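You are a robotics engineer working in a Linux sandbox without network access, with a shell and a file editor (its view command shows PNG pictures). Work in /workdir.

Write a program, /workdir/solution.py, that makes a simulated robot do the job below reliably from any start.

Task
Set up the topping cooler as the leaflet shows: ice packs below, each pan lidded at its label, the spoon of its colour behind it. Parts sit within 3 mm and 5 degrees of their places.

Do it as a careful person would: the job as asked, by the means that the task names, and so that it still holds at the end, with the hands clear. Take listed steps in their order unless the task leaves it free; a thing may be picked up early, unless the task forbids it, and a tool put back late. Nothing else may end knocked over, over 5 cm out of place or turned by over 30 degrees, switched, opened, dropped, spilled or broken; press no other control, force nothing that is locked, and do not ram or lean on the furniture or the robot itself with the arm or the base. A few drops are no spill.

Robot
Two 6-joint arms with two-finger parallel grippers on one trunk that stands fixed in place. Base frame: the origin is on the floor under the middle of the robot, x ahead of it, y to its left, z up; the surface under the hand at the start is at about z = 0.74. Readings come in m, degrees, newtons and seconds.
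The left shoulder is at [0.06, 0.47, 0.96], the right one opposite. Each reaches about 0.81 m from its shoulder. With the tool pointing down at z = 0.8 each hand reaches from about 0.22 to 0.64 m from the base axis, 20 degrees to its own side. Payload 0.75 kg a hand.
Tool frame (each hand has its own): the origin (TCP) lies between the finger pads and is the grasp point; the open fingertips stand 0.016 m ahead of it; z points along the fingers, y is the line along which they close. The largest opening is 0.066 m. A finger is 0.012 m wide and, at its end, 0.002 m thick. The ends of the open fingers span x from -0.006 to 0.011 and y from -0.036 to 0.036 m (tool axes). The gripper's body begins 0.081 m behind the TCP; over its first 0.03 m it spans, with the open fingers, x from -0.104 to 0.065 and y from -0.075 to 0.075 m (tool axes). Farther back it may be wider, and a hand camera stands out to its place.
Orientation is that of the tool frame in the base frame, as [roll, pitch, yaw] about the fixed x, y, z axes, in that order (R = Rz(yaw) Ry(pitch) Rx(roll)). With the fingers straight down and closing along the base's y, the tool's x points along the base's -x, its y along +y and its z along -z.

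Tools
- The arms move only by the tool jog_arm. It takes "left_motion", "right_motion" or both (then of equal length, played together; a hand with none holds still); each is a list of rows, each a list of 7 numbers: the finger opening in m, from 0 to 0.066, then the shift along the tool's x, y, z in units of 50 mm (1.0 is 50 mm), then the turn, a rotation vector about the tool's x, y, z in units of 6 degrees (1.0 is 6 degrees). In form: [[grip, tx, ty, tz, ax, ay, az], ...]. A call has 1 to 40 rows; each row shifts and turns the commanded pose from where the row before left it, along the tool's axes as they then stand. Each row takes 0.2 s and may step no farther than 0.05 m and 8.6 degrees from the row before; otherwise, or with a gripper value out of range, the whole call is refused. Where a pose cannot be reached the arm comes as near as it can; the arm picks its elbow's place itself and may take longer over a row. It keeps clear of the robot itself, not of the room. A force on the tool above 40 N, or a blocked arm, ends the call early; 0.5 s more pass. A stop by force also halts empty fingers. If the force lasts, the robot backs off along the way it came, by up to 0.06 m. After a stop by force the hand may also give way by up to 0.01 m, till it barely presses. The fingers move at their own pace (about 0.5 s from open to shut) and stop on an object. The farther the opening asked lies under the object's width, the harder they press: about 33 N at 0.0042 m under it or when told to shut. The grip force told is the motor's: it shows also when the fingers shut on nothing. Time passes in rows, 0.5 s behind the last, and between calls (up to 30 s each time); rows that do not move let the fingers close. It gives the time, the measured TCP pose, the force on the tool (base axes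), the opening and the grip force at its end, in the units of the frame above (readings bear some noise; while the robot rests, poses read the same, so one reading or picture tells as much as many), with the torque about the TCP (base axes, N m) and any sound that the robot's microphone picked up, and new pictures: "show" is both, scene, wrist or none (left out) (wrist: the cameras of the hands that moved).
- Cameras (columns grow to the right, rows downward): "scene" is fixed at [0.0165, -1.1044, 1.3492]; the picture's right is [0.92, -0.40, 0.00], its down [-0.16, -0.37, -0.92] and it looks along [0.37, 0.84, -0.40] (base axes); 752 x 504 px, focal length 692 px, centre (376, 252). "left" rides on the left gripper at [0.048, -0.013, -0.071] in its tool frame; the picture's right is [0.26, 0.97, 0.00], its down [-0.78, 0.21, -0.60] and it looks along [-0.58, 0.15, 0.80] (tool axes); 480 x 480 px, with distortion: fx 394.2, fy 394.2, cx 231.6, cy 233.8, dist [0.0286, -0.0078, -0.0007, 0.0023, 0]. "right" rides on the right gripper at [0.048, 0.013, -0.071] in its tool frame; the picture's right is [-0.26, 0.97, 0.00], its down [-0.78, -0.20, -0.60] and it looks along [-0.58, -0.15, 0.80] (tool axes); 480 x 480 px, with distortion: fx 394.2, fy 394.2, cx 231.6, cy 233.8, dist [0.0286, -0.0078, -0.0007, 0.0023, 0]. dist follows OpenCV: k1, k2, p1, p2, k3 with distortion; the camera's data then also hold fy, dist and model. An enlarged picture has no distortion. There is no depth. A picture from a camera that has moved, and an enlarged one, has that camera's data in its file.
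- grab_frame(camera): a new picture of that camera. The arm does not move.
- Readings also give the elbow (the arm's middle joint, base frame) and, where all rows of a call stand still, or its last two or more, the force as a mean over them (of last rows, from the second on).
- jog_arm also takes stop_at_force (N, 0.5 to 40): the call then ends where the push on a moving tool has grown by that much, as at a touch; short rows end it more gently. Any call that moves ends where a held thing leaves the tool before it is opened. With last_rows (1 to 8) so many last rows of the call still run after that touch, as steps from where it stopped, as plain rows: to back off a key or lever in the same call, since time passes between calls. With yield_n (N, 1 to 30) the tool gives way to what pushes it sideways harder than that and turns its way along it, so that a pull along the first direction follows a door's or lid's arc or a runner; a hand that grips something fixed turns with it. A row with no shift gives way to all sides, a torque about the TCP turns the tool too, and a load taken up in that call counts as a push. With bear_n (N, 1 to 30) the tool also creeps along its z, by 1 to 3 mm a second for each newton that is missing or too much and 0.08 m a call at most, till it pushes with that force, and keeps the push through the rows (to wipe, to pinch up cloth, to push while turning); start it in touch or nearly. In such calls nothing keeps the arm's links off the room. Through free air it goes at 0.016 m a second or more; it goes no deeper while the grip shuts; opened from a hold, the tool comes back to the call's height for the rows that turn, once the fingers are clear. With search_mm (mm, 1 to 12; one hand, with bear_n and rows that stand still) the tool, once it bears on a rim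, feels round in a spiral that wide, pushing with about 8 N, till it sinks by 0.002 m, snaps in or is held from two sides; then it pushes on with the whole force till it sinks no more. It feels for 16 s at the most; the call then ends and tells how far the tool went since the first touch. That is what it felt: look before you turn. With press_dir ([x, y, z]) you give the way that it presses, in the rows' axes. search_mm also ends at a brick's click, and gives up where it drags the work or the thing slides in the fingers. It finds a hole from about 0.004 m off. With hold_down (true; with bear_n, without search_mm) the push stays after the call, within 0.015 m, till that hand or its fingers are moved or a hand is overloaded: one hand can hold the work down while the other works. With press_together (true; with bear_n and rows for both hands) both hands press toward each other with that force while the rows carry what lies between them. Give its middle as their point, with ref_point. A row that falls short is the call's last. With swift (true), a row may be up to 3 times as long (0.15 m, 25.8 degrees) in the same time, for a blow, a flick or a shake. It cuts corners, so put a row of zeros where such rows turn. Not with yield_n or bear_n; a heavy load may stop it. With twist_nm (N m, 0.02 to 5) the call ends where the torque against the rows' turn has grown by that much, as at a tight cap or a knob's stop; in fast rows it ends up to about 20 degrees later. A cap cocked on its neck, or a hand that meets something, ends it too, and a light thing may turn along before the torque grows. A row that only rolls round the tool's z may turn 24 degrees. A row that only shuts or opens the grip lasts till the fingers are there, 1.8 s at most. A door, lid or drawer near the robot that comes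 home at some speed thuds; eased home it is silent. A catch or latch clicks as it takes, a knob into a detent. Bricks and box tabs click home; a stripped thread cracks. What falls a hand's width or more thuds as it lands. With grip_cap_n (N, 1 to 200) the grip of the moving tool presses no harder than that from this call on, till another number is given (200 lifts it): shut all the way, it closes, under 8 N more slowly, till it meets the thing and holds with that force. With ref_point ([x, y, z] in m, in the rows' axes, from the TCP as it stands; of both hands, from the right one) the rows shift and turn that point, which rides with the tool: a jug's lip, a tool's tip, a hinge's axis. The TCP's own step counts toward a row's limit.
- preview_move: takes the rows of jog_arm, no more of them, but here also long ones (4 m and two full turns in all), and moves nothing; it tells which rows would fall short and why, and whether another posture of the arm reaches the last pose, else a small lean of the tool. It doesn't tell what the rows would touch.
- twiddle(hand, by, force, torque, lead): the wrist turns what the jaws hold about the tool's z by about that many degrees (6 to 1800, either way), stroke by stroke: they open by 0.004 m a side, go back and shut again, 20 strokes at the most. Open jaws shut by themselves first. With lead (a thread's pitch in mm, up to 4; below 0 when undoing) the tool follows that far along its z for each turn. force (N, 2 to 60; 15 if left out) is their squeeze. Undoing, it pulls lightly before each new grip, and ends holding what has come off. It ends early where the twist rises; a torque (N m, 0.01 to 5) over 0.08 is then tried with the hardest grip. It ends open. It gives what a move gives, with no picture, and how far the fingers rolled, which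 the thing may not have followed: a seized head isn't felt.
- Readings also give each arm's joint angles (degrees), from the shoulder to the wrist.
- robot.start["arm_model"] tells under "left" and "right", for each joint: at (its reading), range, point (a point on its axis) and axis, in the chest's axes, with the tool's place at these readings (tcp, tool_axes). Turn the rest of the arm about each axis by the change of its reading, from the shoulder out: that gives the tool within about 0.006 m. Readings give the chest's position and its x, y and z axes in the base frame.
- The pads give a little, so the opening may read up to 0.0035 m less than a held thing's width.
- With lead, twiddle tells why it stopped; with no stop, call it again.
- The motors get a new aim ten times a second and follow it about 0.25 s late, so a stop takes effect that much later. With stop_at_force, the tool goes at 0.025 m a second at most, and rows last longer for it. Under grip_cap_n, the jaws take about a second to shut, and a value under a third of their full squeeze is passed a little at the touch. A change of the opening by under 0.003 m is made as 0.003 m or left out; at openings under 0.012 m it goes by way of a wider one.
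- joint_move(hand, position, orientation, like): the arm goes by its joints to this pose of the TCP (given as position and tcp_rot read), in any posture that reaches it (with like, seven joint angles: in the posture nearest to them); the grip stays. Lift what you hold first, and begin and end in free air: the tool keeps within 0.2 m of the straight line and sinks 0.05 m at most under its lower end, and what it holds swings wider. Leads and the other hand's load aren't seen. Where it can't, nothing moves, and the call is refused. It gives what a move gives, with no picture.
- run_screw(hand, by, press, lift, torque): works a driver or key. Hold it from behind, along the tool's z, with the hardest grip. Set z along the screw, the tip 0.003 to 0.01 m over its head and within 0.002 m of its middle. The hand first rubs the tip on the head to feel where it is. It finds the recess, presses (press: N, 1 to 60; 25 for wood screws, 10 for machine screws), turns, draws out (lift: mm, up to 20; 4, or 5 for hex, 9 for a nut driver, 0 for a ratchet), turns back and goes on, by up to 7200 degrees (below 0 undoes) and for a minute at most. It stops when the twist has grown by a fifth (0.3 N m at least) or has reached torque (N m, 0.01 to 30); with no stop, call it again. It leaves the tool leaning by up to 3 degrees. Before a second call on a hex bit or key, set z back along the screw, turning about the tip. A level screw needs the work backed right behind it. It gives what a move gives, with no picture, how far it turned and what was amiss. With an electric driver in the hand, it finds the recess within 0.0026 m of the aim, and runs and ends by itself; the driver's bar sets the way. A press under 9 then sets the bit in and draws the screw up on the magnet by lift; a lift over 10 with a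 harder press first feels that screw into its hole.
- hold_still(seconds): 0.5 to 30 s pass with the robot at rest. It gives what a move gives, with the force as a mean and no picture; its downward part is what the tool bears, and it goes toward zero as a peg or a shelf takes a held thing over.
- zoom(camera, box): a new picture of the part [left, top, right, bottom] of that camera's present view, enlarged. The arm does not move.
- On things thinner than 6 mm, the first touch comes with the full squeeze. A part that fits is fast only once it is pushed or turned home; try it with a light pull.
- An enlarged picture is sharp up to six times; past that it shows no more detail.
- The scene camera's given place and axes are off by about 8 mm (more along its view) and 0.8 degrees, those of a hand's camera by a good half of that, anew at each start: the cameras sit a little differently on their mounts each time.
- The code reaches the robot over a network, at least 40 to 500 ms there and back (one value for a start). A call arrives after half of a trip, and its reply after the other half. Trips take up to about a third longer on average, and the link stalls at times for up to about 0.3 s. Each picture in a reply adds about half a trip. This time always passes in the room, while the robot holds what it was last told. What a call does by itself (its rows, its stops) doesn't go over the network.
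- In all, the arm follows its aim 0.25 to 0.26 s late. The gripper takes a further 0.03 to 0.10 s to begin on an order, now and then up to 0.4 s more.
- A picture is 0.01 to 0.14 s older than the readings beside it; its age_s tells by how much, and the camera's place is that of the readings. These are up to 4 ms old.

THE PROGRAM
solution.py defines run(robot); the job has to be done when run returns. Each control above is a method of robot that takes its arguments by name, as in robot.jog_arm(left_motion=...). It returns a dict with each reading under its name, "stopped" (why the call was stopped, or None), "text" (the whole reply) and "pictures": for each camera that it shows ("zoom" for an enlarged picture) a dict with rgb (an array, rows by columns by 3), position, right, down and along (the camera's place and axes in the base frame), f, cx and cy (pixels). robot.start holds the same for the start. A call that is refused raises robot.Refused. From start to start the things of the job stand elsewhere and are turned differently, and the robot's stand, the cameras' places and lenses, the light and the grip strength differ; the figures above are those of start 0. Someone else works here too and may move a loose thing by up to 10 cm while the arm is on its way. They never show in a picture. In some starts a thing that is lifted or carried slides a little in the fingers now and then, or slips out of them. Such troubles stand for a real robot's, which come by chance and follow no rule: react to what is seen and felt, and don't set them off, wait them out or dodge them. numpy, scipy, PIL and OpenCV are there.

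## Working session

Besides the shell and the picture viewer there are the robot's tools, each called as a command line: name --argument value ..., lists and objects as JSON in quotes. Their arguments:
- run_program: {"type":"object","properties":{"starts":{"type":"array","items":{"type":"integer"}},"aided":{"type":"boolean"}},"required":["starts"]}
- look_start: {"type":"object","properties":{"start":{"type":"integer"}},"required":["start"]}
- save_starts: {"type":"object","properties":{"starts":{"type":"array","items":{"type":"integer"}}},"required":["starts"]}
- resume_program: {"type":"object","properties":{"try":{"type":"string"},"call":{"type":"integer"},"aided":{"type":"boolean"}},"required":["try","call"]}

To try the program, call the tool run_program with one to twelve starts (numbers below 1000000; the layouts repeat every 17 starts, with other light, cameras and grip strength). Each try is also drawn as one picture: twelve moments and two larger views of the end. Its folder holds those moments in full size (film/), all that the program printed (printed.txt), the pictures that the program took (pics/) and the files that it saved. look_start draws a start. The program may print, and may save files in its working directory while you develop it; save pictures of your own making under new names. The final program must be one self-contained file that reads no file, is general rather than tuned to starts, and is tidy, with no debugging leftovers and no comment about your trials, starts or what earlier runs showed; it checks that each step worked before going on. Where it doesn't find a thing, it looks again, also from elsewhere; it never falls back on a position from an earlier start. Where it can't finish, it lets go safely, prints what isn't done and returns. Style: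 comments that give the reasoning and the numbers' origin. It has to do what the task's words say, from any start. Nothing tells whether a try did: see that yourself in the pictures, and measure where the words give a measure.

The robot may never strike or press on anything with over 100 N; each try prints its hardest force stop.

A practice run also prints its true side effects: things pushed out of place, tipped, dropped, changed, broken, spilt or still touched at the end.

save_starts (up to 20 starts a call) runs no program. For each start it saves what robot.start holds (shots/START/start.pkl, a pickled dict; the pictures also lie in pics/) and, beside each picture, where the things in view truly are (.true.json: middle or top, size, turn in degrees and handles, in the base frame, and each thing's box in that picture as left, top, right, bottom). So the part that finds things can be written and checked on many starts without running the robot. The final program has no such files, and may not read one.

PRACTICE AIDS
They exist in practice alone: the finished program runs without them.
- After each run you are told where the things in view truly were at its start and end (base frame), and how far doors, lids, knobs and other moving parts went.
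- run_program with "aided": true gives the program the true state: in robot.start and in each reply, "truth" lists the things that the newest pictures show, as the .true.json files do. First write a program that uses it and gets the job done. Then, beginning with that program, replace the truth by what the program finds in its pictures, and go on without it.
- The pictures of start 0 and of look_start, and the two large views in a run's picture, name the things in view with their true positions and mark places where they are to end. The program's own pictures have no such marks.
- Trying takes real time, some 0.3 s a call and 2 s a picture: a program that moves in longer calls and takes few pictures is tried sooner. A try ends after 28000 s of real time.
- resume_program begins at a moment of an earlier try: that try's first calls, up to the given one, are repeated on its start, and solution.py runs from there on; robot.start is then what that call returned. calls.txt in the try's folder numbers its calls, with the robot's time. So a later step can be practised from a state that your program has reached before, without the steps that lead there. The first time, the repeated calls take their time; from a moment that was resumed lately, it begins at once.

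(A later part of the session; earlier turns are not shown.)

```bash
cd /workdir && ls && ls src dev && wc -l src/*.py dev/*.py && cat build.sh && cat src/p1_geometry.py src/p2_shapes.py
```

```text
build.sh
dev
pics
runs
shots
solution.py
src
start0
dev:
base.py
cal.pkl
e1.py
e2.py
e3.py
e4.py
e5.py
e6.py
e7.py
e8.py
e9.py
err5.pkl
hooks.py
lib.py
m0.png
m1.png
m12.png
m2.png
m3.png
models.py
mont.py
o.pkl
o1.txt
o2.txt
plot.py
t1.py
t10.py
t11.py
t12.py
t13.py
t14.py
t15.py
t16.py
t17.py
t18.py
t19.py
t2.py
t20.py
t21.py
t22.py
t3.py
t4.py
t5.py
t6.py
t7.py
t8.py
t9.py
vis.py

src:
p1_geometry.py
p2_shapes.py
p3_belief.py
p4_vision.py
p5_arm.py
p6_world.py
p7_search.py
p8_plan.py
p9a_hands.py
p9b_job.py
   135 src/p1_geometry.py
   212 src/p2_shapes.py
    79 src/p3_belief.py
   169 src/p4_vision.py
   200 src/p5_arm.py
   343 src/p6_world.py
   222 src/p7_search.py
   194 src/p8_plan.py
   127 src/p9a_hands.py
   174 src/p9b_job.py
    90 dev/base.py
    27 dev/e1.py
    20 dev/e2.py
    21 dev/e3.py
    28 dev/e4.py
    18 dev/e5.py
    14 dev/e6.py
    38 dev/e7.py
     5 dev/e8.py
    38 dev/e9.py
    82 dev/hooks.py
   103 dev/lib.py
    69 dev/models.py
    12 dev/mont.py
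    13 dev/plot.py
     8 dev/t1.py
    18 dev/t10.py
    24 dev/t11.py
    60 dev/t12.py
    25 dev/t13.py
    27 dev/t14.py
    15 dev/t15.py
    12 dev/t16.py
    13 dev/t17.py
    31 dev/t18.py
    18 dev/t19.py
    14 dev/t2.py
    15 dev/t20.py
    17 dev/t21.py
    22 dev/t22.py
    24 dev/t3.py
    21 dev/t4.py
    52 dev/t5.py
    45 dev/t6.py
    10 dev/t7.py
    11 dev/t8.py
    15 dev/t9.py
   158 dev/vis.py
  3088 total
#!/bin/bash
cd /workdir; if [ -n "$1" ]; then cat src/p[1-9]*.py dev/hooks.py dev/$1.py > solution.py; else cat src/p[1-9]*.py > solution.py; fi
"""Sets up the topping cooler in the leaflet's order: ice packs, frame, pans, lids, spoons.

The joint readings are off by degrees, while the parts have about a millimetre of play.  So the
program first calibrates both arms on the cooler, and from then on measures every part by fitting
its edges to the pictures: before it is taken, in the fingers, and after it is let go.  Neither arm
reaches all places; a part that has to change hands or grip is set down on a free spot in between.

Lengths are in m and angles in rad, except in the drawings of the parts and the hand (mm).  The
parts' sizes were measured with the cameras; the robot's are those of its description.
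"""
import copy
import itertools
from collections import namedtuple

import cv2
import numpy as np
from scipy.linalg import block_diag
from scipy.spatial import cKDTree
from scipy.spatial.transform import Rotation

MM, DEG = 1e-3, np.pi / 180
TABLE = 0.74        # height of the counter
OPEN = 0.066        # widest opening of the fingers
UP = np.array([0.0, 0.0, 1.0])


class Trouble(Exception):
    """A step could not be done; the text says which."""


class Lost(Trouble):
    """A part is not where it was thought to be."""


# ---------------------------------------------------------------------------- poses

def pose(position=(0, 0, 0), rotation=np.eye(3)):
    T = np.eye(4)
    T[:3, :3], T[:3, 3] = rotation, position
    return T


def inv(T):
    return pose(-T[:3, :3].T @ T[:3, 3], T[:3, :3].T)


def apply(T, points):
    return np.asarray(points) @ T[:3, :3].T + T[:3, 3]


def unit(v):
    v = np.asarray(v, float)
    return v / np.maximum(np.linalg.norm(v, axis=-1, keepdims=True), 1e-12)


def rot(vector):
    return cv2.Rodrigues(np.asarray(vector, float))[0]


def rotvec(R):
    return Rotation.from_matrix(R).as_rotvec()


def rot_y(a):
    c, s = np.cos(a), np.sin(a)
    return np.array([[c, 0, s], [0, 1, 0], [-s, 0, c]])


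def rot_z(a):
    c, s = np.cos(a), np.sin(a)
    return np.array([[c, -s, 0], [s, c, 0], [0, 0, 1]])


def twist(d):
    """The pose for a shift d[:3] and a turn d[3:]."""
    return pose(d[:3], rot(d[3:]))


def between(A, B):
    """Shift and turn from pose A to pose B, in the axes of A."""
    D = inv(A) @ B
    return np.r_[D[:3, 3], rotvec(D[:3, :3])]


def shifted(T, shift):
    return pose(T[:3, 3] + shift, T[:3, :3])


def on_table(x, y, yaw):
    return pose((x, y, TABLE), rot_z(yaw))


def yaw_of(T):
    return np.arctan2(-T[0, 1], T[1, 1])


def lean(heading, tilt):
    """Tool axes with the fingers down, then leaning by tilt toward heading; they close level."""
    return rot_z(heading) @ rot_y(-tilt) @ np.diag([-1.0, 1, -1])


def sigmas(mm, degrees):
    """Six standard deviations from mm and degrees (each one number or three)."""
    return np.r_[np.ones(3) * mm * MM, np.ones(3) * degrees * DEG]


def box_distance(points, boxes):
    """Signed distance of each point from the nearest of the boxes [[low, high], ...]."""
    d = np.abs(points[:, None] - boxes.mean(1)) - (boxes[:, 1] - boxes[:, 0]) / 2
    return (np.linalg.norm(np.maximum(d, 0), axis=2) + np.minimum(d.max(2), 0)).min(1)


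def behind_boxes(points, eye, boxes, grow):
    """Which points are hidden from the eye by the boxes, each grown by that much."""
    boxes = boxes[((boxes[:, 1] - boxes[:, 0]) > -2 * grow).all(1)]
    ray = (eye - points)[:, None]
    ray[np.abs(ray) < 1e-9] = 1e-9
    a, b = (boxes[:, 0] - grow - points[:, None]) / ray, (boxes[:, 1] + grow - points[:, None]) / ray
    enter, leave = np.minimum(a, b).max(2), np.maximum(a, b).min(2)
    return ((enter < leave) & (leave > 0) & (enter < 1)).any(1)


def corners(low, high):
    return np.array(list(itertools.product(*zip(low, high))), float).reshape(2, 2, 2, 3)


def skin(block, spacing):
    """Points on the faces of a block that is given by its 2 x 2 x 2 corners."""
    counts = [int(np.linalg.norm(np.diff(block, axis=k), axis=-1).max() / spacing) + 2 for k in range(3)]
    t = np.stack(np.meshgrid(*[np.linspace(0, 1, n) for n in counts]), -1).reshape(-1, 3)
    t = t[((t == 0) | (t == 1)).any(1)]
    w = np.stack([1 - t, t], -1)
    return np.einsum('ni,nj,nk,ijkx->nx', w[:, 0], w[:, 1], w[:, 2], block)


# ---------------------------------------------------------------------------- drawings of the parts

# How the colour just inside an edge differs from that just outside, as a direction in RGB.
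ANY, LIGHT, DARK, PALE, CYAN = (0, 0, 0), (1, 1, 1), (-1, -1, -1), (0.2, 0.5, 1), (-1, 0.2, 0.6)
PITCH = 79          # mm from one label, pan or spoon slot to the next
WELL = -14          # mm from the cooler's middle to the middle of its well
SLOTS = 76          # mm from the cooler's middle back to the spoon slots
FLOOR, LEDGE, RIM = 12, 58, 72      # heights in the cooler, mm


class Shape:
    """A part's straight edges (for the cameras) and solid boxes (for hiding and for clearance).

    The origin is the middle of the part's underside.  Each edge has the normals of its two faces,
    and shows as 'outline', 'crease', 'both', or as a 'mark' painted on the first face.
    """

    def __init__(self, roundness=0.4):
        self.roundness = roundness * MM     # how far the edges lie inside the boxes
        self.edges, self.boxes = [], []

    def edge(self, a, b, face, side, show='outline', radius=0, tint=ANY):
        self.edges.append((np.multiply(a, MM), np.multiply(b, MM), unit(face), unit(side),
                           show, radius * MM, unit(tint)))

    def ring(self, x, y, hx, hy, z, up=1, out=1, cut=1, sides='xXyY', slope=0, bevel=0, **kind):
        """Level edges of a rectangle, of a top or underside (up), of a block or a hole (out)."""
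        for name in sides:
            s = 1 if name.isupper() else -1
            if name in 'xX':
                a, b, n = (x + s * hx, y - hy + cut, z), (x + s * hx, y + hy - cut, z), (s, 0, 0)
            else:
                a, b, n = (x - hx + cut, y + s * hy, z), (x + hx - cut, y + s * hy, z), (0, s, 0)
            n = np.multiply(n, out)
            self.edge(a, b, up * UP + bevel * n, n + slope * up * UP, **kind)

    def posts(self, x, y, hx, hy, low, high, radius=0, ends=(-1, 1), **kind):
        """Upright edges of a block."""
        for a, b in itertools.product(ends, (-1, 1)):
            foot = (x + a * (hx - radius), y + b * (hy - radius))
            self.edge((*foot, low), (*foot, high), (a, 0, 0), (0, b, 0), radius=radius, **kind)

    def box(self, x, y, hx, hy, low, high):
        self.boxes.append(np.array([[x - hx, y - hy, low], [x + hx, y + hy, high]]) * MM)

    def done(self):
        self.a, self.b, self.face, self.side, self.show, self.radius, self.tint = map(np.array, zip(*self.edges))
        self.boxes = np.array(self.boxes).reshape(-1, 2, 3)
        if len(self.boxes):
            self.bounds = np.array([self.boxes[:, 0].min(0), self.boxes[:, 1].max(0)])
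            self.middle = self.bounds.mean(0)
            self.size = np.linalg.norm(self.bounds[1] - self.bounds[0])
            self.corners = corners(*self.bounds).reshape(8, 3)
            self.skin = np.concatenate([skin(corners(*b), 14 * MM) for b in self.boxes])
        return self


def draw_cooler():
    """The labels face -x."""
    s = Shape()
    s.ring(WELL, 0, 76, 131, RIM, cut=8, sides='xyY', tint=DARK)
    s.ring(WELL, 0, 76, 131, RIM, cut=8, sides='xyY', show='crease', tint=LIGHT)
    s.ring(WELL, 0, 68, 123, RIM, out=-1, cut=6, tint=LIGHT)
    s.ring(WELL, 0, 66, 121, RIM - 2, out=-1, cut=6, show='crease', tint=LIGHT, bevel=1)
    s.ring(WELL, 0, 60, 115, LEDGE, out=-1, cut=8, show='both', tint=LIGHT)
    s.ring(WELL, 0, 72.7, 127.7, 0, up=-1, cut=8, sides='xyY', slope=-0.3, tint=DARK)
    s.posts(WELL, 0, 76, 131, 12, 70, radius=6, tint=DARK)
    s.ring(SLOTS, 0, 14, 110, RIM, sides='XyY', cut=2, tint=DARK)
    s.posts(SLOTS, 0, 14, 110, 2, 70, ends=(1,), tint=DARK)
    for y in (-PITCH, 0, PITCH):
        s.ring(SLOTS, y, 6.6, 14.6, RIM, out=-1, show='both', tint=LIGHT)
        # A label is 70 x 35 with a white field of 66.5 x 14.4.
        for (w, h, tint), k in itertools.product(((35, 17.5, ANY), (33.2, 7.2, LIGHT)), (-1, 1)):
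            x, z = -90.7, 44.8
            s.edge((x, y - w + 1, z + k * h), (x, y + w - 1, z + k * h), (-1, 0, 0), (0, 0, k), 'mark', tint=tint)
            s.edge((x, y + k * w, z - h + 1), (x, y + k * w, z + h - 1), (-1, 0, 0), (0, k, 0), 'mark', tint=tint)
    ribs = [(WELL + a * 31.5, b * 58, 3, 40) for a in (-1, 1) for b in (-1, 1)] + [(WELL, 0, 30, 4)]
    for x, y, hx, hy in ribs:
        s.ring(x, y, hx - 1.5, hy - 1.5, FLOOR + 6, slope=1, cut=0.5, tint=LIGHT)
        s.ring(x, y, hx, hy, FLOOR + 4, bevel=1, cut=0.5, show='both', tint=LIGHT)
        s.box(x, y, hx, hy, FLOOR, FLOOR + 6)
    for k in (-1, 1):
        s.box(WELL + k * 71.5, 0, 4.5, 131, 10, RIM)
        s.box(WELL, k * 126.5, 76, 4.5, 10, RIM)
        s.box(WELL + k * 66.5, 0, 6.5, 128, 0, LEDGE)
        s.box(WELL, k * 121.5, 73, 6.5, 0, LEDGE)
    s.box(SLOTS, 0, 14, 110, 0, RIM)
    s.box(WELL, 0, 73, 128, 0, FLOOR)
    return s.done()


def draw_ice():
    s = Shape(roundness=2)
    s.ring(0, 0, 48.5, 23, 16, cut=2, radius=4, tint=CYAN)
    s.ring(0, 0, 48.5, 23, 4, up=-1, cut=2, radius=4, tint=CYAN)
    s.posts(0, 0, 52.5, 27, 4, 16, radius=5, tint=CYAN)
    s.box(0, 0, 52.5, 27, 0, 20)
    return s.done()


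def draw_frame():
    s = Shape()
    s.ring(0, 0, 120, 65, 12, show='both')
    s.ring(0, 0, 120, 65, 0, up=-1)
    s.posts(0, 0, 120, 65, 1, 11)
    for x in (-PITCH, 0, PITCH):
        s.ring(x, 0, 25.4, 51.4, 12, out=-1, show='both')
        s.ring(x, 0, 25.4, 51.4, 0, up=-1, out=-1)
    for k in (-1, 1):
        s.box(0, k * 58.2, 120, 6.8, 0, 12)
        s.box(k * 112.2, 0, 7.8, 65, 0, 12)
        s.box(k * PITCH / 2, 0, 14.1, 65, 0, 12)
    return s.done()


def draw_pan():
    """A coloured collar, which rests on the frame, over a white tub."""
    s = Shape(roundness=1.6)
    s.ring(0, 0, 55, 29, 60, cut=5, show='both')
    s.ring(0, 0, 52.6, 27, 60, out=-1, cut=4, tint=LIGHT)
    s.ring(0, 0, 55, 29, 34, up=-1, cut=5)
    s.posts(0, 0, 55, 29, 36, 58, radius=5)
    s.posts(0, 0, 50, 24, 12, 32, radius=3)
    s.ring(0, 0, 48, 22, 0, up=-1, slope=-0.3, cut=5, tint=LIGHT)
    s.box(0, 0, 55, 29, 34, 60)
    s.box(0, 0, 50, 24, 0, 36)
    return s.done()


def draw_lid():
    """A milky plate with a skirt below, which goes into the pan, and a white knob."""
    s = Shape(roundness=1.5)
    s.ring(0, 0, 55, 29, 10, cut=5, tint=PALE)
    s.ring(0, 0, 55, 29, 6, up=-1, cut=5, tint=PALE)
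    s.ring(0, 0, 16, 7, 26, cut=3, show='both', tint=LIGHT)
    s.posts(0, 0, 16, 7, 11, 24, radius=3.5)
    s.ring(0, 0, 16, 7, 10, up=-1, cut=3)
    s.box(0, 0, 55, 29, 6, 10)
    s.box(0, 0, 50, 24, 0, 6)
    s.box(0, 0, 16, 7, 10, 26)
    return s.done()


def draw_spoon():
    """Standing on its bowl, which is wide along y; the handle is 10 x 12 with cut corners."""
    s = Shape(roundness=1.5)
    outline = [(5, 4.5), (3.5, 6), (-3.5, 6), (-5, 4.5), (-5, -4.5), (-3.5, -6), (3.5, -6), (5, -4.5)]
    for k, point in enumerate(outline):
        s.edge((*point, 58), (*point, 125), rot_z(k * np.pi / 4)[:, 0], rot_z((k + 1) * np.pi / 4)[:, 0])
    s.ring(0, 0, 3.4, 4.6, 130, slope=0.4)
    s.box(0, 0, 5, 6, 36, 130)
    s.box(0, 0, 4, 13, 0, 36)
    return s.done()


def draw_stand():
    s = Shape()
    s.ring(0, 0, 60.2, 20.2, 50, tint=PALE)
    s.posts(0, 0, 60.2, 20.2, 7, 49, tint=PALE)
    s.ring(0, 0, 65, 28, 0, up=-1)
    s.ring(0, 0, 65, 28, 5)
    for x in (-45, 0, 45):
        s.ring(x, 0, 6.6, 14.4, 50, out=-1, show='both', tint=LIGHT)
    s.box(0, 0, 60, 20, 0, 50)
    s.box(0, 0, 65, 28, 0, 5)
    return s.done()


def draw_leaflet():
    """A board that faces -x and leans back; for clearance it is a flight of steps."""
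    s = Shape(roundness=40)
    foot, top = np.array([-95.0, 0, 3]), np.array([49.0, 0, 273])
    slant, half = top - foot, np.array([0, 210, 0])
    face = np.cross(slant, half)
    s.edge(foot - half, foot + half, face, -slant, 'mark', tint=PALE)
    s.edge(top - half, top + half, face, slant, 'mark')
    for k in (-1, 1):
        s.edge(foot + k * half, top + k * half, face, k * half, 'mark', tint=PALE)
    for t in np.arange(12) / 12:
        x = foot[0] + t * slant[0]
        s.box((x + 97) / 2, 0, (97 - x) / 2, 210, 0, (t + 1 / 12) * top[2])
    return s.done()


def finger_point(side, opening, depth, across, outer):
    """A point (mm, tool axes) on a long edge of a finger, depth mm behind its tip.

    The tips stand 16 mm ahead of the TCP.  The tapers are those of the fingers' outlines in the
    hand cameras.
    """
    width = 4.9 + depth * (0.228 if outer else 0.337)
    thickness = 2.55 + 0.365 * min(depth, 52) if outer else 0.089 * depth
    return np.array([2.25 + across * width, side * (opening / MM / 2 + 0.17 + thickness), 16 - depth])


def draw_fingers(opening):
    """The three edges of each finger that make its outline in its own hand's camera."""
    s = Shape()
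    for side in (-1, 1):
        def at(*where):
            return finger_point(side, opening, *where)
        facing = (1, 0, -1)
        s.edge(at(2, -1, False), at(45, -1, False), facing, (0, -side, 0), 'mark', tint=DARK)
        s.edge(at(2, 1, True), at(28, 1, True), facing, (1, side, 1), 'mark', tint=DARK)
        s.edge(at(0, -0.8, False), at(0, 0.8, False), facing, (0, -side, 1), 'mark', tint=DARK)
    return s.done()


SHAPES = {'cooler': draw_cooler(), 'ice pack': draw_ice(), 'frame': draw_frame(), 'pan': draw_pan(),
          'lid': draw_lid(), 'spoon': draw_spoon(), 'stand': draw_stand(), 'leaflet': draw_leaflet()}
```

```bash
cd /workdir && cat src/p3_belief.py src/p4_vision.py
```

```text
# ---------------------------------------------------------------------------- estimation

class Unknown:
    """Six estimated numbers: a pose (corrected in its own axes) or six joint angles."""

    def __init__(self, value, index):
        self.value, self.index = value, index

    def plus(self, d):
        return self.value + d if self.value.ndim == 1 else self.value @ twist(d)


class Belief:
    """A Kalman filter over the arms' errors, the cameras' mounts and the things' poses."""

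    # What is left of a picture's pose when all else is right: the readings' own unsteadiness.
    JITTER = np.diag(sigmas(0.12, 0.04) ** 2)

    def __init__(self):
        self.cov, self.unknowns = np.zeros((0, 0)), []

    def new(self, value, sigma):
        unknown = Unknown(value, np.arange(6) + len(self.cov))
        self.cov = block_diag(self.cov, np.diag(np.square(sigma)))
        self.unknowns.append(unknown)
        return unknown

    def forget(self, unknown, sigma, about=np.eye(4), keep=0.0):
        """Let an unknown change by sigma, keeping that share of what is known of it.

        For a pose, sigma holds in the axes and about the origin of the frame 'about'.
        """
        R, p = about[:3, :3], about[:3, 3]
        A = np.block([[R, np.cross(p, R.T).T], [np.zeros((3, 3)), R]])
        self.cov[unknown.index] *= keep
        self.cov[:, unknown.index] *= keep
        self.cov[np.ix_(unknown.index, unknown.index)] += A @ np.diag(np.square(sigma)) @ A.T

    def snapshot(self):
        return self.cov.copy(), [(unknown, unknown.value) for unknown in self.unknowns]

    def restore(self, snapshot):
        self.cov, self.unknowns = snapshot[0].copy(), [unknown for unknown, _ in snapshot[1]]
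        for unknown, value in snapshot[1]:
            unknown.value = value

    def linearise(self, model, unknowns):
        """The pose that model() gives, and how it changes with everything estimated."""
        M, J = model(), np.zeros((6, len(self.cov)))
        back = inv(M)
        for unknown in unknowns:
            saved = unknown.value
            for column, d in zip(unknown.index, np.eye(6) * 1e-5):
                unknown.value = unknown.plus(d)
                D = back @ model()
                J[:, column] = np.array([*D[:3, 3], D[2, 1], D[0, 2], D[1, 0]]) / 1e-5
                unknown.value = saved
        return M, J

    def expect(self, model, unknowns):
        M, J = self.linearise(model, unknowns)
        return M, J @ self.cov @ J.T + self.JITTER

    def fuse(self, model, unknowns, found, information):
        """Take in a fit.  It has weighed the expectation already, so the state is moved onto it."""
        saved = [u.value for u in self.unknowns]
        step = np.zeros(len(self.cov))
        for _ in range(3):
            M, J = self.linearise(model, unknowns)
            PJ = self.cov @ J.T
            C = J @ PJ + self.JITTER
            step = PJ @ np.linalg.solve(C, between(M, found) + J @ step)
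            for unknown, value in zip(self.unknowns, saved):
                unknown.value = value
                unknown.value = unknown.plus(step[unknown.index])
        self.cov -= PJ @ np.linalg.solve(np.eye(6) + information @ C, information) @ PJ.T
        self.cov = (self.cov + self.cov.T) / 2


# ---------------------------------------------------------------------------- pictures

Samples = namedtuple('Samples', 'edge point pixel normal tint')
Fit = namedtuple('Fit', 'pose information support count')


def camera_pose(picture):
    u, _, v = np.linalg.svd(np.c_[picture['right'], picture['down'], picture['along']])
    return pose(picture['position'], u @ v)


class View:
    """An undistorted picture, with the camera's name and both arms' readings at its time."""

    def __init__(self, picture, camera, readings):
        self.camera, self.readings = camera, readings
        self.depth = self.classes = None        # worked out when first needed
        rgb, self.f = picture['rgb'], picture['f']
        self.centre = np.array([picture['cx'], picture['cy']]) - 0.5    # given from the pixel's corner
        self.size = np.array(rgb.shape[1::-1])
        if 'dist' in picture:
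            ideal = np.array([[self.f, 0, self.centre[0]], [0, self.f, self.centre[1]], [0, 0, 1]])
            lens = ideal.copy()
            lens[1, 1] = picture.get('fy', self.f)
            maps = cv2.initUndistortRectifyMap(lens, np.array(picture['dist'], float), None, ideal,
                                               rgb.shape[1::-1], cv2.CV_32FC1)
            rgb = cv2.remap(rgb, *maps, cv2.INTER_CUBIC, borderMode=cv2.BORDER_REPLICATE)
        self.image = cv2.GaussianBlur(rgb.astype(np.float32), (0, 0), 0.7)
        # Most of any picture is plain surface, so the median slope is that of the grain.
        slope = np.linalg.norm(self.image[::3, 2:] - self.image[::3, :-2], axis=2) / 2
        self.grain = max(float(np.median(slope)), 0.6)

    def project(self, points):
        """Pixels of points that are given in the camera's axes."""
        return points[..., :2] / np.maximum(points[..., 2:], 1e-3) * self.f + self.centre

    def colours(self, pixels, image=None):
        pixels = pixels.astype(np.float32)
        return cv2.remap(self.image if image is None else image, pixels[..., 0], pixels[..., 1],
                         cv2.INTER_LINEAR, borderMode=cv2.BORDER_REPLICATE)

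    def inside(self, points, border=4):
        pixel = self.project(points)
        return (points[..., 2] > 0.02) & (pixel > border).all(-1) & (pixel < self.size - 1 - border).all(-1)


def edge_samples(shape, view, M, visible, spacing=7):
    """Points every few pixels along the edges that should show when the shape is at M in the camera."""
    eye = inv(M)[:3, 3]
    sight = unit(eye - (shape.a + shape.b) / 2)
    face, side = (sight * shape.face).sum(1), (sight * shape.side).sum(1)
    outline, crease = (face > 0) != (side > 0), (face > 0.1) & (side > 0.1)
    shows = np.select([shape.show == 'mark', shape.show == 'outline', shape.show == 'crease'],
                      [face > 0.15, outline, crease], outline | crease)
    length = np.linalg.norm(view.project(apply(M, shape.a)) - view.project(apply(M, shape.b)), axis=1)
    counts = np.where(shows, np.clip(length / spacing, 1, 80), 0).astype(int)
    edge = np.repeat(np.arange(len(counts)), counts)
    t = np.concatenate([(np.arange(n) + 0.5) / max(n, 1) for n in counts])
    run = (shape.b - shape.a)[edge]
    point = shape.a[edge] + run * t[:, None]
    # Outward, as the camera sees it: a rounded edge shows one radius that way from its axis.
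    outward = unit(np.cross(run, eye - point))
    flat = ((shape.show == 'mark') | ~outline)[:, None]
    outward *= np.sign((outward * np.where(flat, shape.side, shape.face + shape.side)[edge]).sum(1))[:, None]
    point = point + outward * shape.radius[edge, None]
    keep = view.inside(apply(M, point)) & ~behind_boxes(point, eye, shape.boxes, -shape.roundness)
    keep[keep] = visible(apply(M, point[keep]))
    edge, point, run, outward = edge[keep], point[keep], run[keep], outward[keep]
    pixel = view.project(apply(M, point))
    normal = unit(view.project(apply(M, point + unit(run) * MM)) - pixel)[:, ::-1] * (-1, 1)
    normal *= np.sign(((view.project(apply(M, point + outward * MM)) - pixel) * normal).sum(1))[:, None]
    return Samples(edge, point, pixel, normal, shape.tint[edge])


def edge_jacobian(view, M, samples):
    """How far each sample moves across its edge, in pixels, as the shape shifts and turns."""
    p, n = apply(M, samples.point), samples.normal
    g = (np.c_[n, -(n * p[:, :2]).sum(1) / p[:, 2]] * view.f / p[:, 2:]) @ M[:3, :3]
    return np.c_[g, np.cross(samples.point, g)]


def edge_peaks(view, samples, reach):
    """For each sample and each pixel within reach across its edge: how sure an edge is there
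    (0 to 1), and its exact offset."""
    steps = np.arange(-reach - 2, reach + 3)
    line = samples.pixel[:, None] + steps[:, None] * samples.normal[:, None]
    along = (samples.normal[:, ::-1] * (1, -1))[:, None]
    profile = sum(view.colours(line + k * along) for k in (-2, 0, 2)) / 3
    drop = (profile[:, :-2] - profile[:, 2:]) / 2
    slope = np.where(samples.tint.any(1)[:, None], np.maximum((drop * samples.tint[:, None]).sum(2), 0),
                     np.linalg.norm(drop, axis=2))
    before, here, after = slope[:, :-2], slope[:, 1:-1], slope[:, 2:]
    excess = np.maximum(here - 1.3 * view.grain, 0) * ((here >= before) & (here > after))
    exact = steps[2:-2] + np.clip((before - after) / 2 / np.minimum(before - 2 * here + after, -1e-6), -1, 1)
    return excess / (excess + 3 + 2 * view.grain), exact


def search_edges(shape, view, M, cov, visible):
    """The pose within the expected scatter at which most of the shape's edges meet edges.

    Parts have parallel edges a few mm apart, which trap a plain descent.  So a crowd of guesses
    climbs on the edge evidence, first smeared widely, then ever less.
    """
    samples = edge_samples(shape, view, M, visible, spacing=11)
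    if len(samples.edge) < 8:
        return M, 0
    J = edge_jacobian(view, M, samples)
    scatter = np.sqrt(np.einsum('ij,jk,ik->i', J, cov, J).mean())
    if scatter < 0.9:
        return M, 0
    reach = int(min(4 * scatter + 4, 130))
    evidence = edge_peaks(view, samples, reach)[0].astype(np.float32)
    weight = np.bincount(samples.edge)[samples.edge] ** -0.5       # short edges count too
    weight /= weight.sum()
    rng, precision = np.random.default_rng(0), np.linalg.inv(cov)
    crowd = rng.standard_normal((1200, 6)) @ np.linalg.cholesky(cov).T * rng.uniform(0.3, 1.5, (1200, 1))
    for smear in np.geomspace(max(scatter / 3, 1.3), 1.2, 4):
        field = evidence.copy()
        for k in range(1, min(int(2.5 * smear) + 1, reach)):
            faded = evidence * np.exp(-0.5 * (k / smear) ** 2)
            field[:, k:] = np.maximum(field[:, k:], faded[:, :-k])
            field[:, :-k] = np.maximum(field[:, :-k], faded[:, k:])
        field[:, [0, -1]] = 0

        def score(guesses):
            column = np.clip(guesses @ J.T + reach + 0.5, 0, 2 * reach).astype(int)
            unlikely = np.einsum('ij,jk,ik->i', guesses, precision, guesses)
            return field[np.arange(len(J)), column] @ weight - 0.002 * unlikely

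        stride = np.linalg.cholesky(np.linalg.inv(precision * 4 + (J.T * weight) @ J / smear ** 2))
        scores = score(crowd)
        for _ in range(6):
            trial = crowd + rng.standard_normal(crowd.shape) @ stride.T * rng.uniform(0.1, 0.9, (len(crowd), 1))
            trial_scores = score(trial)
            crowd = np.where((trial_scores > scores)[:, None], trial, crowd)
            scores = np.maximum(scores, trial_scores)
        best = np.argsort(-scores)[:len(crowd) // 3]
        crowd = np.tile(crowd[best], (2, 1))
    return M @ twist(crowd[0]), np.abs(J @ crowd[0]).max()


def fit_edges(shape, view, expected, cov, visible):
    """Fit a shape's pose in the camera to the picture; None if too little of it shows."""
    M, moved = search_edges(shape, view, expected, cov, visible)
    if moved > 15:      # the search is linear in the pose, so a long way needs a second go
        M = search_edges(shape, view, M, cov / 6, visible)[0]
    precision = np.linalg.inv(cov)
    for reach in (4, 3, 2):
        samples = edge_samples(shape, view, M, visible)
        if len(samples.edge) < 12:
            return None
        evidence, exact = edge_peaks(view, samples, reach)
        pick = np.arange(len(evidence)), (evidence * np.exp(-(exact / reach) ** 2)).argmax(1)
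        sure, offset = evidence[pick], exact[pick]
        # An edge is good to 0.3 pixel and its drawing to 0.15 mm, for all its samples alike: it
        # tells a place and a direction, however long it is.
        noise = np.hypot(0.3, 0.15 * MM * view.f / apply(M, samples.point)[:, 2])
        count = np.bincount(samples.edge)[samples.edge]
        J, start, d = edge_jacobian(view, M, samples), between(expected, M), np.zeros(6)
        for _ in range(4):
            miss = offset - J @ d
            weight = sure * 2 / np.maximum(count, 4) / (noise ** 2 + miss ** 2)
            information = (J.T * weight) @ J
            d = np.linalg.solve(information + precision, J.T @ (weight * offset) - precision @ start)
        M = M @ twist(d)
    support = np.average(sure * (np.abs(miss) < 0.6 + noise), weights=count ** -0.5)
    return Fit(M, information, float(support), len(miss))
```

```bash
cd /workdir && cat src/p5_arm.py
```

```text
# ---------------------------------------------------------------------------- one arm

Reading = namedtuple('Reading', 'joints opening')


class Arm:
    """Kinematics, body and control of one arm.

    Joints: waist, shoulder, elbow, forearm roll, wrist pitch, wrist roll.  'Read' angles are what
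    the motors tell; true angles add an offset that is fixed for a start and a small sway that
    changes as the arm moves.
    """

    UPPER, FORE, HAND = np.array([0.05955, 0, 0.3]), 0.3, 0.2       # link lengths of the arm model
    # The joints' ranges less a reserve for their lag.  The elbow is straight at 11 degrees; under
    # 30 the height of the hand can no longer be controlled to a few mm.
    LOW = np.array([-170, -98, 30, -170, -100, -170]) * DEG
    HIGH = np.array([170, 68.5, 170, 170, 122, 170]) * DEG
    OFFSET = np.array([0.7, 0.8, 0.8, 3.5, 3.5, 4.0]) * DEG
    SWAY = np.array([0.06, 0.08, 0.1, 0.17, 0.17, 0.17]) * DEG
    FINE = np.array([0.03, 0.04, 0.06, 0.1, 0.1, 0.15]) * DEG       # worth 0.3 mm at the part

    def __init__(self, robot, belief, name):
        self.robot, self.belief, self.name = robot, belief, name
        self.side = 1 if name == 'left' else -1
        self.shoulder = np.array([0.06, 0.47 * self.side, 0.96])
        self.offset = belief.new(np.zeros(6), self.OFFSET)
        self.sway = belief.new(np.zeros(6), self.SWAY)
        self.joints, self.skins = None, {}
        self.note(robot.start)
        # The camera's given place on the hand, and its true one, which is off most along the view.
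        self.given_mount = inv(self.read_pose(robot.start)) @ camera_pose(robot.start['pictures'][name])
        self.mount = belief.new(self.given_mount, sigmas(np.array([3, 3, 6]), 0.45))
        self.command, self.synced = self.fk(self.joints), False
        self.grip = OPEN
        self.sense, self.bias, self.play = np.zeros((3, 6))
        self.load = None

    # ---- geometry

    def frames(self, q):
        """Poses of the upper arm, the forearm and the tool."""
        upper = pose(self.shoulder, rot_z(q[0]) @ rot_y(q[1]))
        fore = upper @ pose(self.UPPER, rot_y(q[2]))
        R = fore[:3, :3] @ rot_z(q[3]) @ rot_y(q[4]) @ rot_z(q[5])
        return upper, fore, pose(fore[:3, 3] + fore[:3, 2] * self.FORE + R[:, 2] * self.HAND, R)

    def fk(self, q):
        return self.frames(q)[2]

    def wrist(self, T):
        """The wrist's place, from the shoulder."""
        return T[:3, 3] - self.HAND * T[:3, 2] - self.shoulder

    def ik(self, T, bend):
        """Joint angles with the wrist bent down (1) or up (-1); None beyond the reach."""
        w, upper = self.wrist(T), np.linalg.norm(self.UPPER)
        d = np.linalg.norm(w)
        if not 0.05 < d < upper + self.FORE - 1e-4:
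            return None
        waist, rise = np.arctan2(w[1], w[0]), np.arcsin(w[2] / d)
        at_shoulder = np.arccos((upper ** 2 + d * d - self.FORE ** 2) / (2 * upper * d))
        at_wrist = np.arccos((self.FORE ** 2 + d * d - upper ** 2) / (2 * self.FORE * d))
        shoulder = np.arctan2(self.UPPER[2], self.UPPER[0]) - rise - at_shoulder
        forearm = np.pi / 2 - rise + at_wrist
        M = (rot_z(waist) @ rot_y(forearm)).T @ T[:3, :3]
        return np.array([waist, shoulder, forearm - shoulder, np.arctan2(bend * M[1, 2], bend * M[0, 2]),
                         bend * np.arccos(np.clip(M[2, 2], -1, 1)), np.arctan2(bend * M[2, 1], -bend * M[2, 0])])

    def allowed(self, q, excess=0.0):
        read = q - self.offset.value
        return bool((read > self.LOW - excess).all() and (read < self.HIGH + excess).all())

    def reach(self, T, bend):
        """Joint angles for working at T, or None.  A nearly straight wrist makes the rolls whirl."""
        q = self.ik(T, bend)
        return q if q is not None and self.allowed(q) and abs(q[4] - self.offset.value[4]) > 14 * DEG else None

    def finger_blocks(self, opening):
        blocks = [[[[finger_point(side, opening, depth, across, outer) for depth in span] for across in (-1, 1)]
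                   for outer in (False, True)] for side in (-1, 1) for span in ((0, 14), (14, 46), (46, 70))]
        return list(np.array(blocks) * MM)

    def hand_blocks(self, opening):
        """Fingers, their carriages, the rail and its plate, the camera, the motor, the bracket
        opposite the camera, and the wrist."""
        half, y = opening / MM / 2, -13 * self.side
        boxes = [((-24, half + 4, -76), (28, half + 23, -46)), ((-24, -half - 23, -76), (28, -half - 4, -46)),
                 ((-16, -76, -101), (24, 76, -76)), ((-30, -76, -102), (36, 76, -96)),
                 ((24, y - 13, -97), (67, y + 13, -69)), ((-30, -36, -150), (36, 36, -102)),
                 ((-108, -23, -145), (-30, 23, -99)), ((-30, -36, -225), (30, 36, -150))]
        return self.finger_blocks(opening) + [corners(*box) * MM for box in boxes]

    UPPER_BLOCK = corners((-40, -45, -30), (75, 45, 330)) * MM
    FORE_BLOCK = corners((-33, -38, -30), (33, 38, 310)) * MM
    FORE_SKIN = skin(FORE_BLOCK, 22 * MM)

    def blocks(self, q, opening):
        upper, fore, tool = self.frames(q)
        return ([apply(tool, b) for b in self.hand_blocks(opening)]
                + [apply(fore, self.FORE_BLOCK), apply(upper, self.UPPER_BLOCK)])

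    def body(self, q, opening):
        """Points on hand and forearm, and the margin that each needs: none at the fingertips,
        whose place is known best, and up to 5 mm farther back."""
        key = round(opening / MM)
        if key not in self.skins:
            spacing = [8] * 6 + [14] * 6 + [20] * 2
            points = np.concatenate([skin(b, s * MM) for b, s in zip(self.hand_blocks(key * MM), spacing)])
            margin = np.r_[np.clip((4 * MM - points[:, 2]) * 0.05, 0, 5 * MM), np.full(len(self.FORE_SKIN), 5 * MM)]
            self.skins[key] = points, margin
        points, margin = self.skins[key]
        _, fore, tool = self.frames(q)
        return np.r_[apply(tool, points), apply(fore, self.FORE_SKIN)], margin

    # ---- readings

    def read_pose(self, reply):
        R = Rotation.from_euler('xyz', reply[self.name + '_tcp_rot'], degrees=True).as_matrix()
        return pose(reply[self.name + '_position'], R)

    def note(self, reply):
        mirror = np.array([-self.side, 1, 1, -self.side, 1, -self.side])
        rough = np.array(reply[self.name + '_joint angles'])[[0, 1, 3, 4, 5, 6]] * mirror * DEG
        self.note_pose(self.read_pose(reply), rough)
        self.opening = reply[self.name + '_gripper_width']

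    def note_pose(self, T, rough):
        """The joint readings come in steps of 0.1 degree, a mm at the tool; the pose is finer."""
        fine = self.ik(T, np.sign(rough[4]))
        joints = fine if fine is not None and np.abs(fine - rough).max() < 2.5 * DEG else rough
        if self.joints is not None:
            self.unsettle(np.exp(-np.linalg.norm(joints - self.joints) / (40 * DEG)))
        self.joints = joints

    def unsettle(self, keep):
        self.sway.value = self.sway.value * keep
        self.belief.forget(self.sway, self.SWAY * np.sqrt(1 - keep ** 2), keep=keep)

    def true_joints(self, read=None):
        return (self.joints if read is None else read) + self.offset.value + self.sway.value

    def tool(self, read=None):
        return self.fk(self.true_joints(read))

    def pose(self, readings=None):
        return self.tool(readings and readings[self.name].joints)

    def unknowns(self):
        return [self.offset, self.sway]

    def bend(self):
        return 1 if self.true_joints()[4] >= 0 else -1

    # ---- control

    def lag(self, q):
        """How far each joint's command must lead the joint.

        A joint sticks within a band that widens and sinks with the weight it carries, so the
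        lead depends on the way it turns.  What this misses is learnt as bias and play.
        """
        _, fore, tool = self.frames(q)
        out = rot_z(q[0])[:, 0]
        elbow, wrist = (fore[:3, 3] - self.shoulder) @ out, self.wrist(tool) @ out
        hand = 0.063 * tool[:3, 2] @ out
        weight = np.array([0, 0.75 * elbow + 1.05 * wrist + hand, 1.05 * (wrist - elbow) + hand, 0, 0, 0])   # kg m
        band = np.array([0.27, 0, 0, 0.17, 0.12, 0.4]) + np.array([0, 1.17, 1.3, 0, 0, 0]) * np.abs(weight)
        return self.sense * (band * DEG + self.play) - 1.88 * weight * DEG + self.bias

    def rows_to(self, aim):
        """Rows from the present command to a new one, within a row's limits of 0.05 m and 8.6 degrees."""
        step = between(self.command, aim)
        n = int(max(np.linalg.norm(step[:3]) / 0.045, np.linalg.norm(step[3:]) / (8 * DEG))) + 1
        self.command = aim
        return [[self.grip, *(rot(step[3:] * k / n).T @ step[:3] / n / 0.05), *(step[3:] / n / (6 * DEG))]
                for k in range(n)]

    def rows_along(self, path):
        error, turning_point, rows = self.offset.value + self.sway.value, self.true_joints(), []
        for q in path:
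            turned = np.abs(q - turning_point) > self.FINE
            self.sense = np.where(turned, np.sign(q - turning_point), self.sense)
            turning_point = np.where(turned, q, turning_point)
            rows += self.rows_to(self.fk(q - error + self.lag(q)))
        return rows

    def learn(self, goal, one_sided):
        """Correct the lead by what is missing at the goal: after a long way for both senses of
        turning, close to the goal only for the present one, lest the corrections swing to and fro."""
        missing = np.clip(goal - self.true_joints(), -1.5 * DEG, 1.5 * DEG)
        if one_sided:
            missing *= 0.45 * (np.abs(missing) > self.FINE)
            self.play = np.clip(self.play + missing * self.sense, -0.6 * DEG, 0.6 * DEG)
        else:
            missing *= (0.7, 0.7, 0.7, 0.4, 0.4, 0.5)       # the wrist joints mostly scatter
            self.play *= 0.8
        self.bias = np.clip(self.bias + missing, -3 * DEG, 3 * DEG)
```

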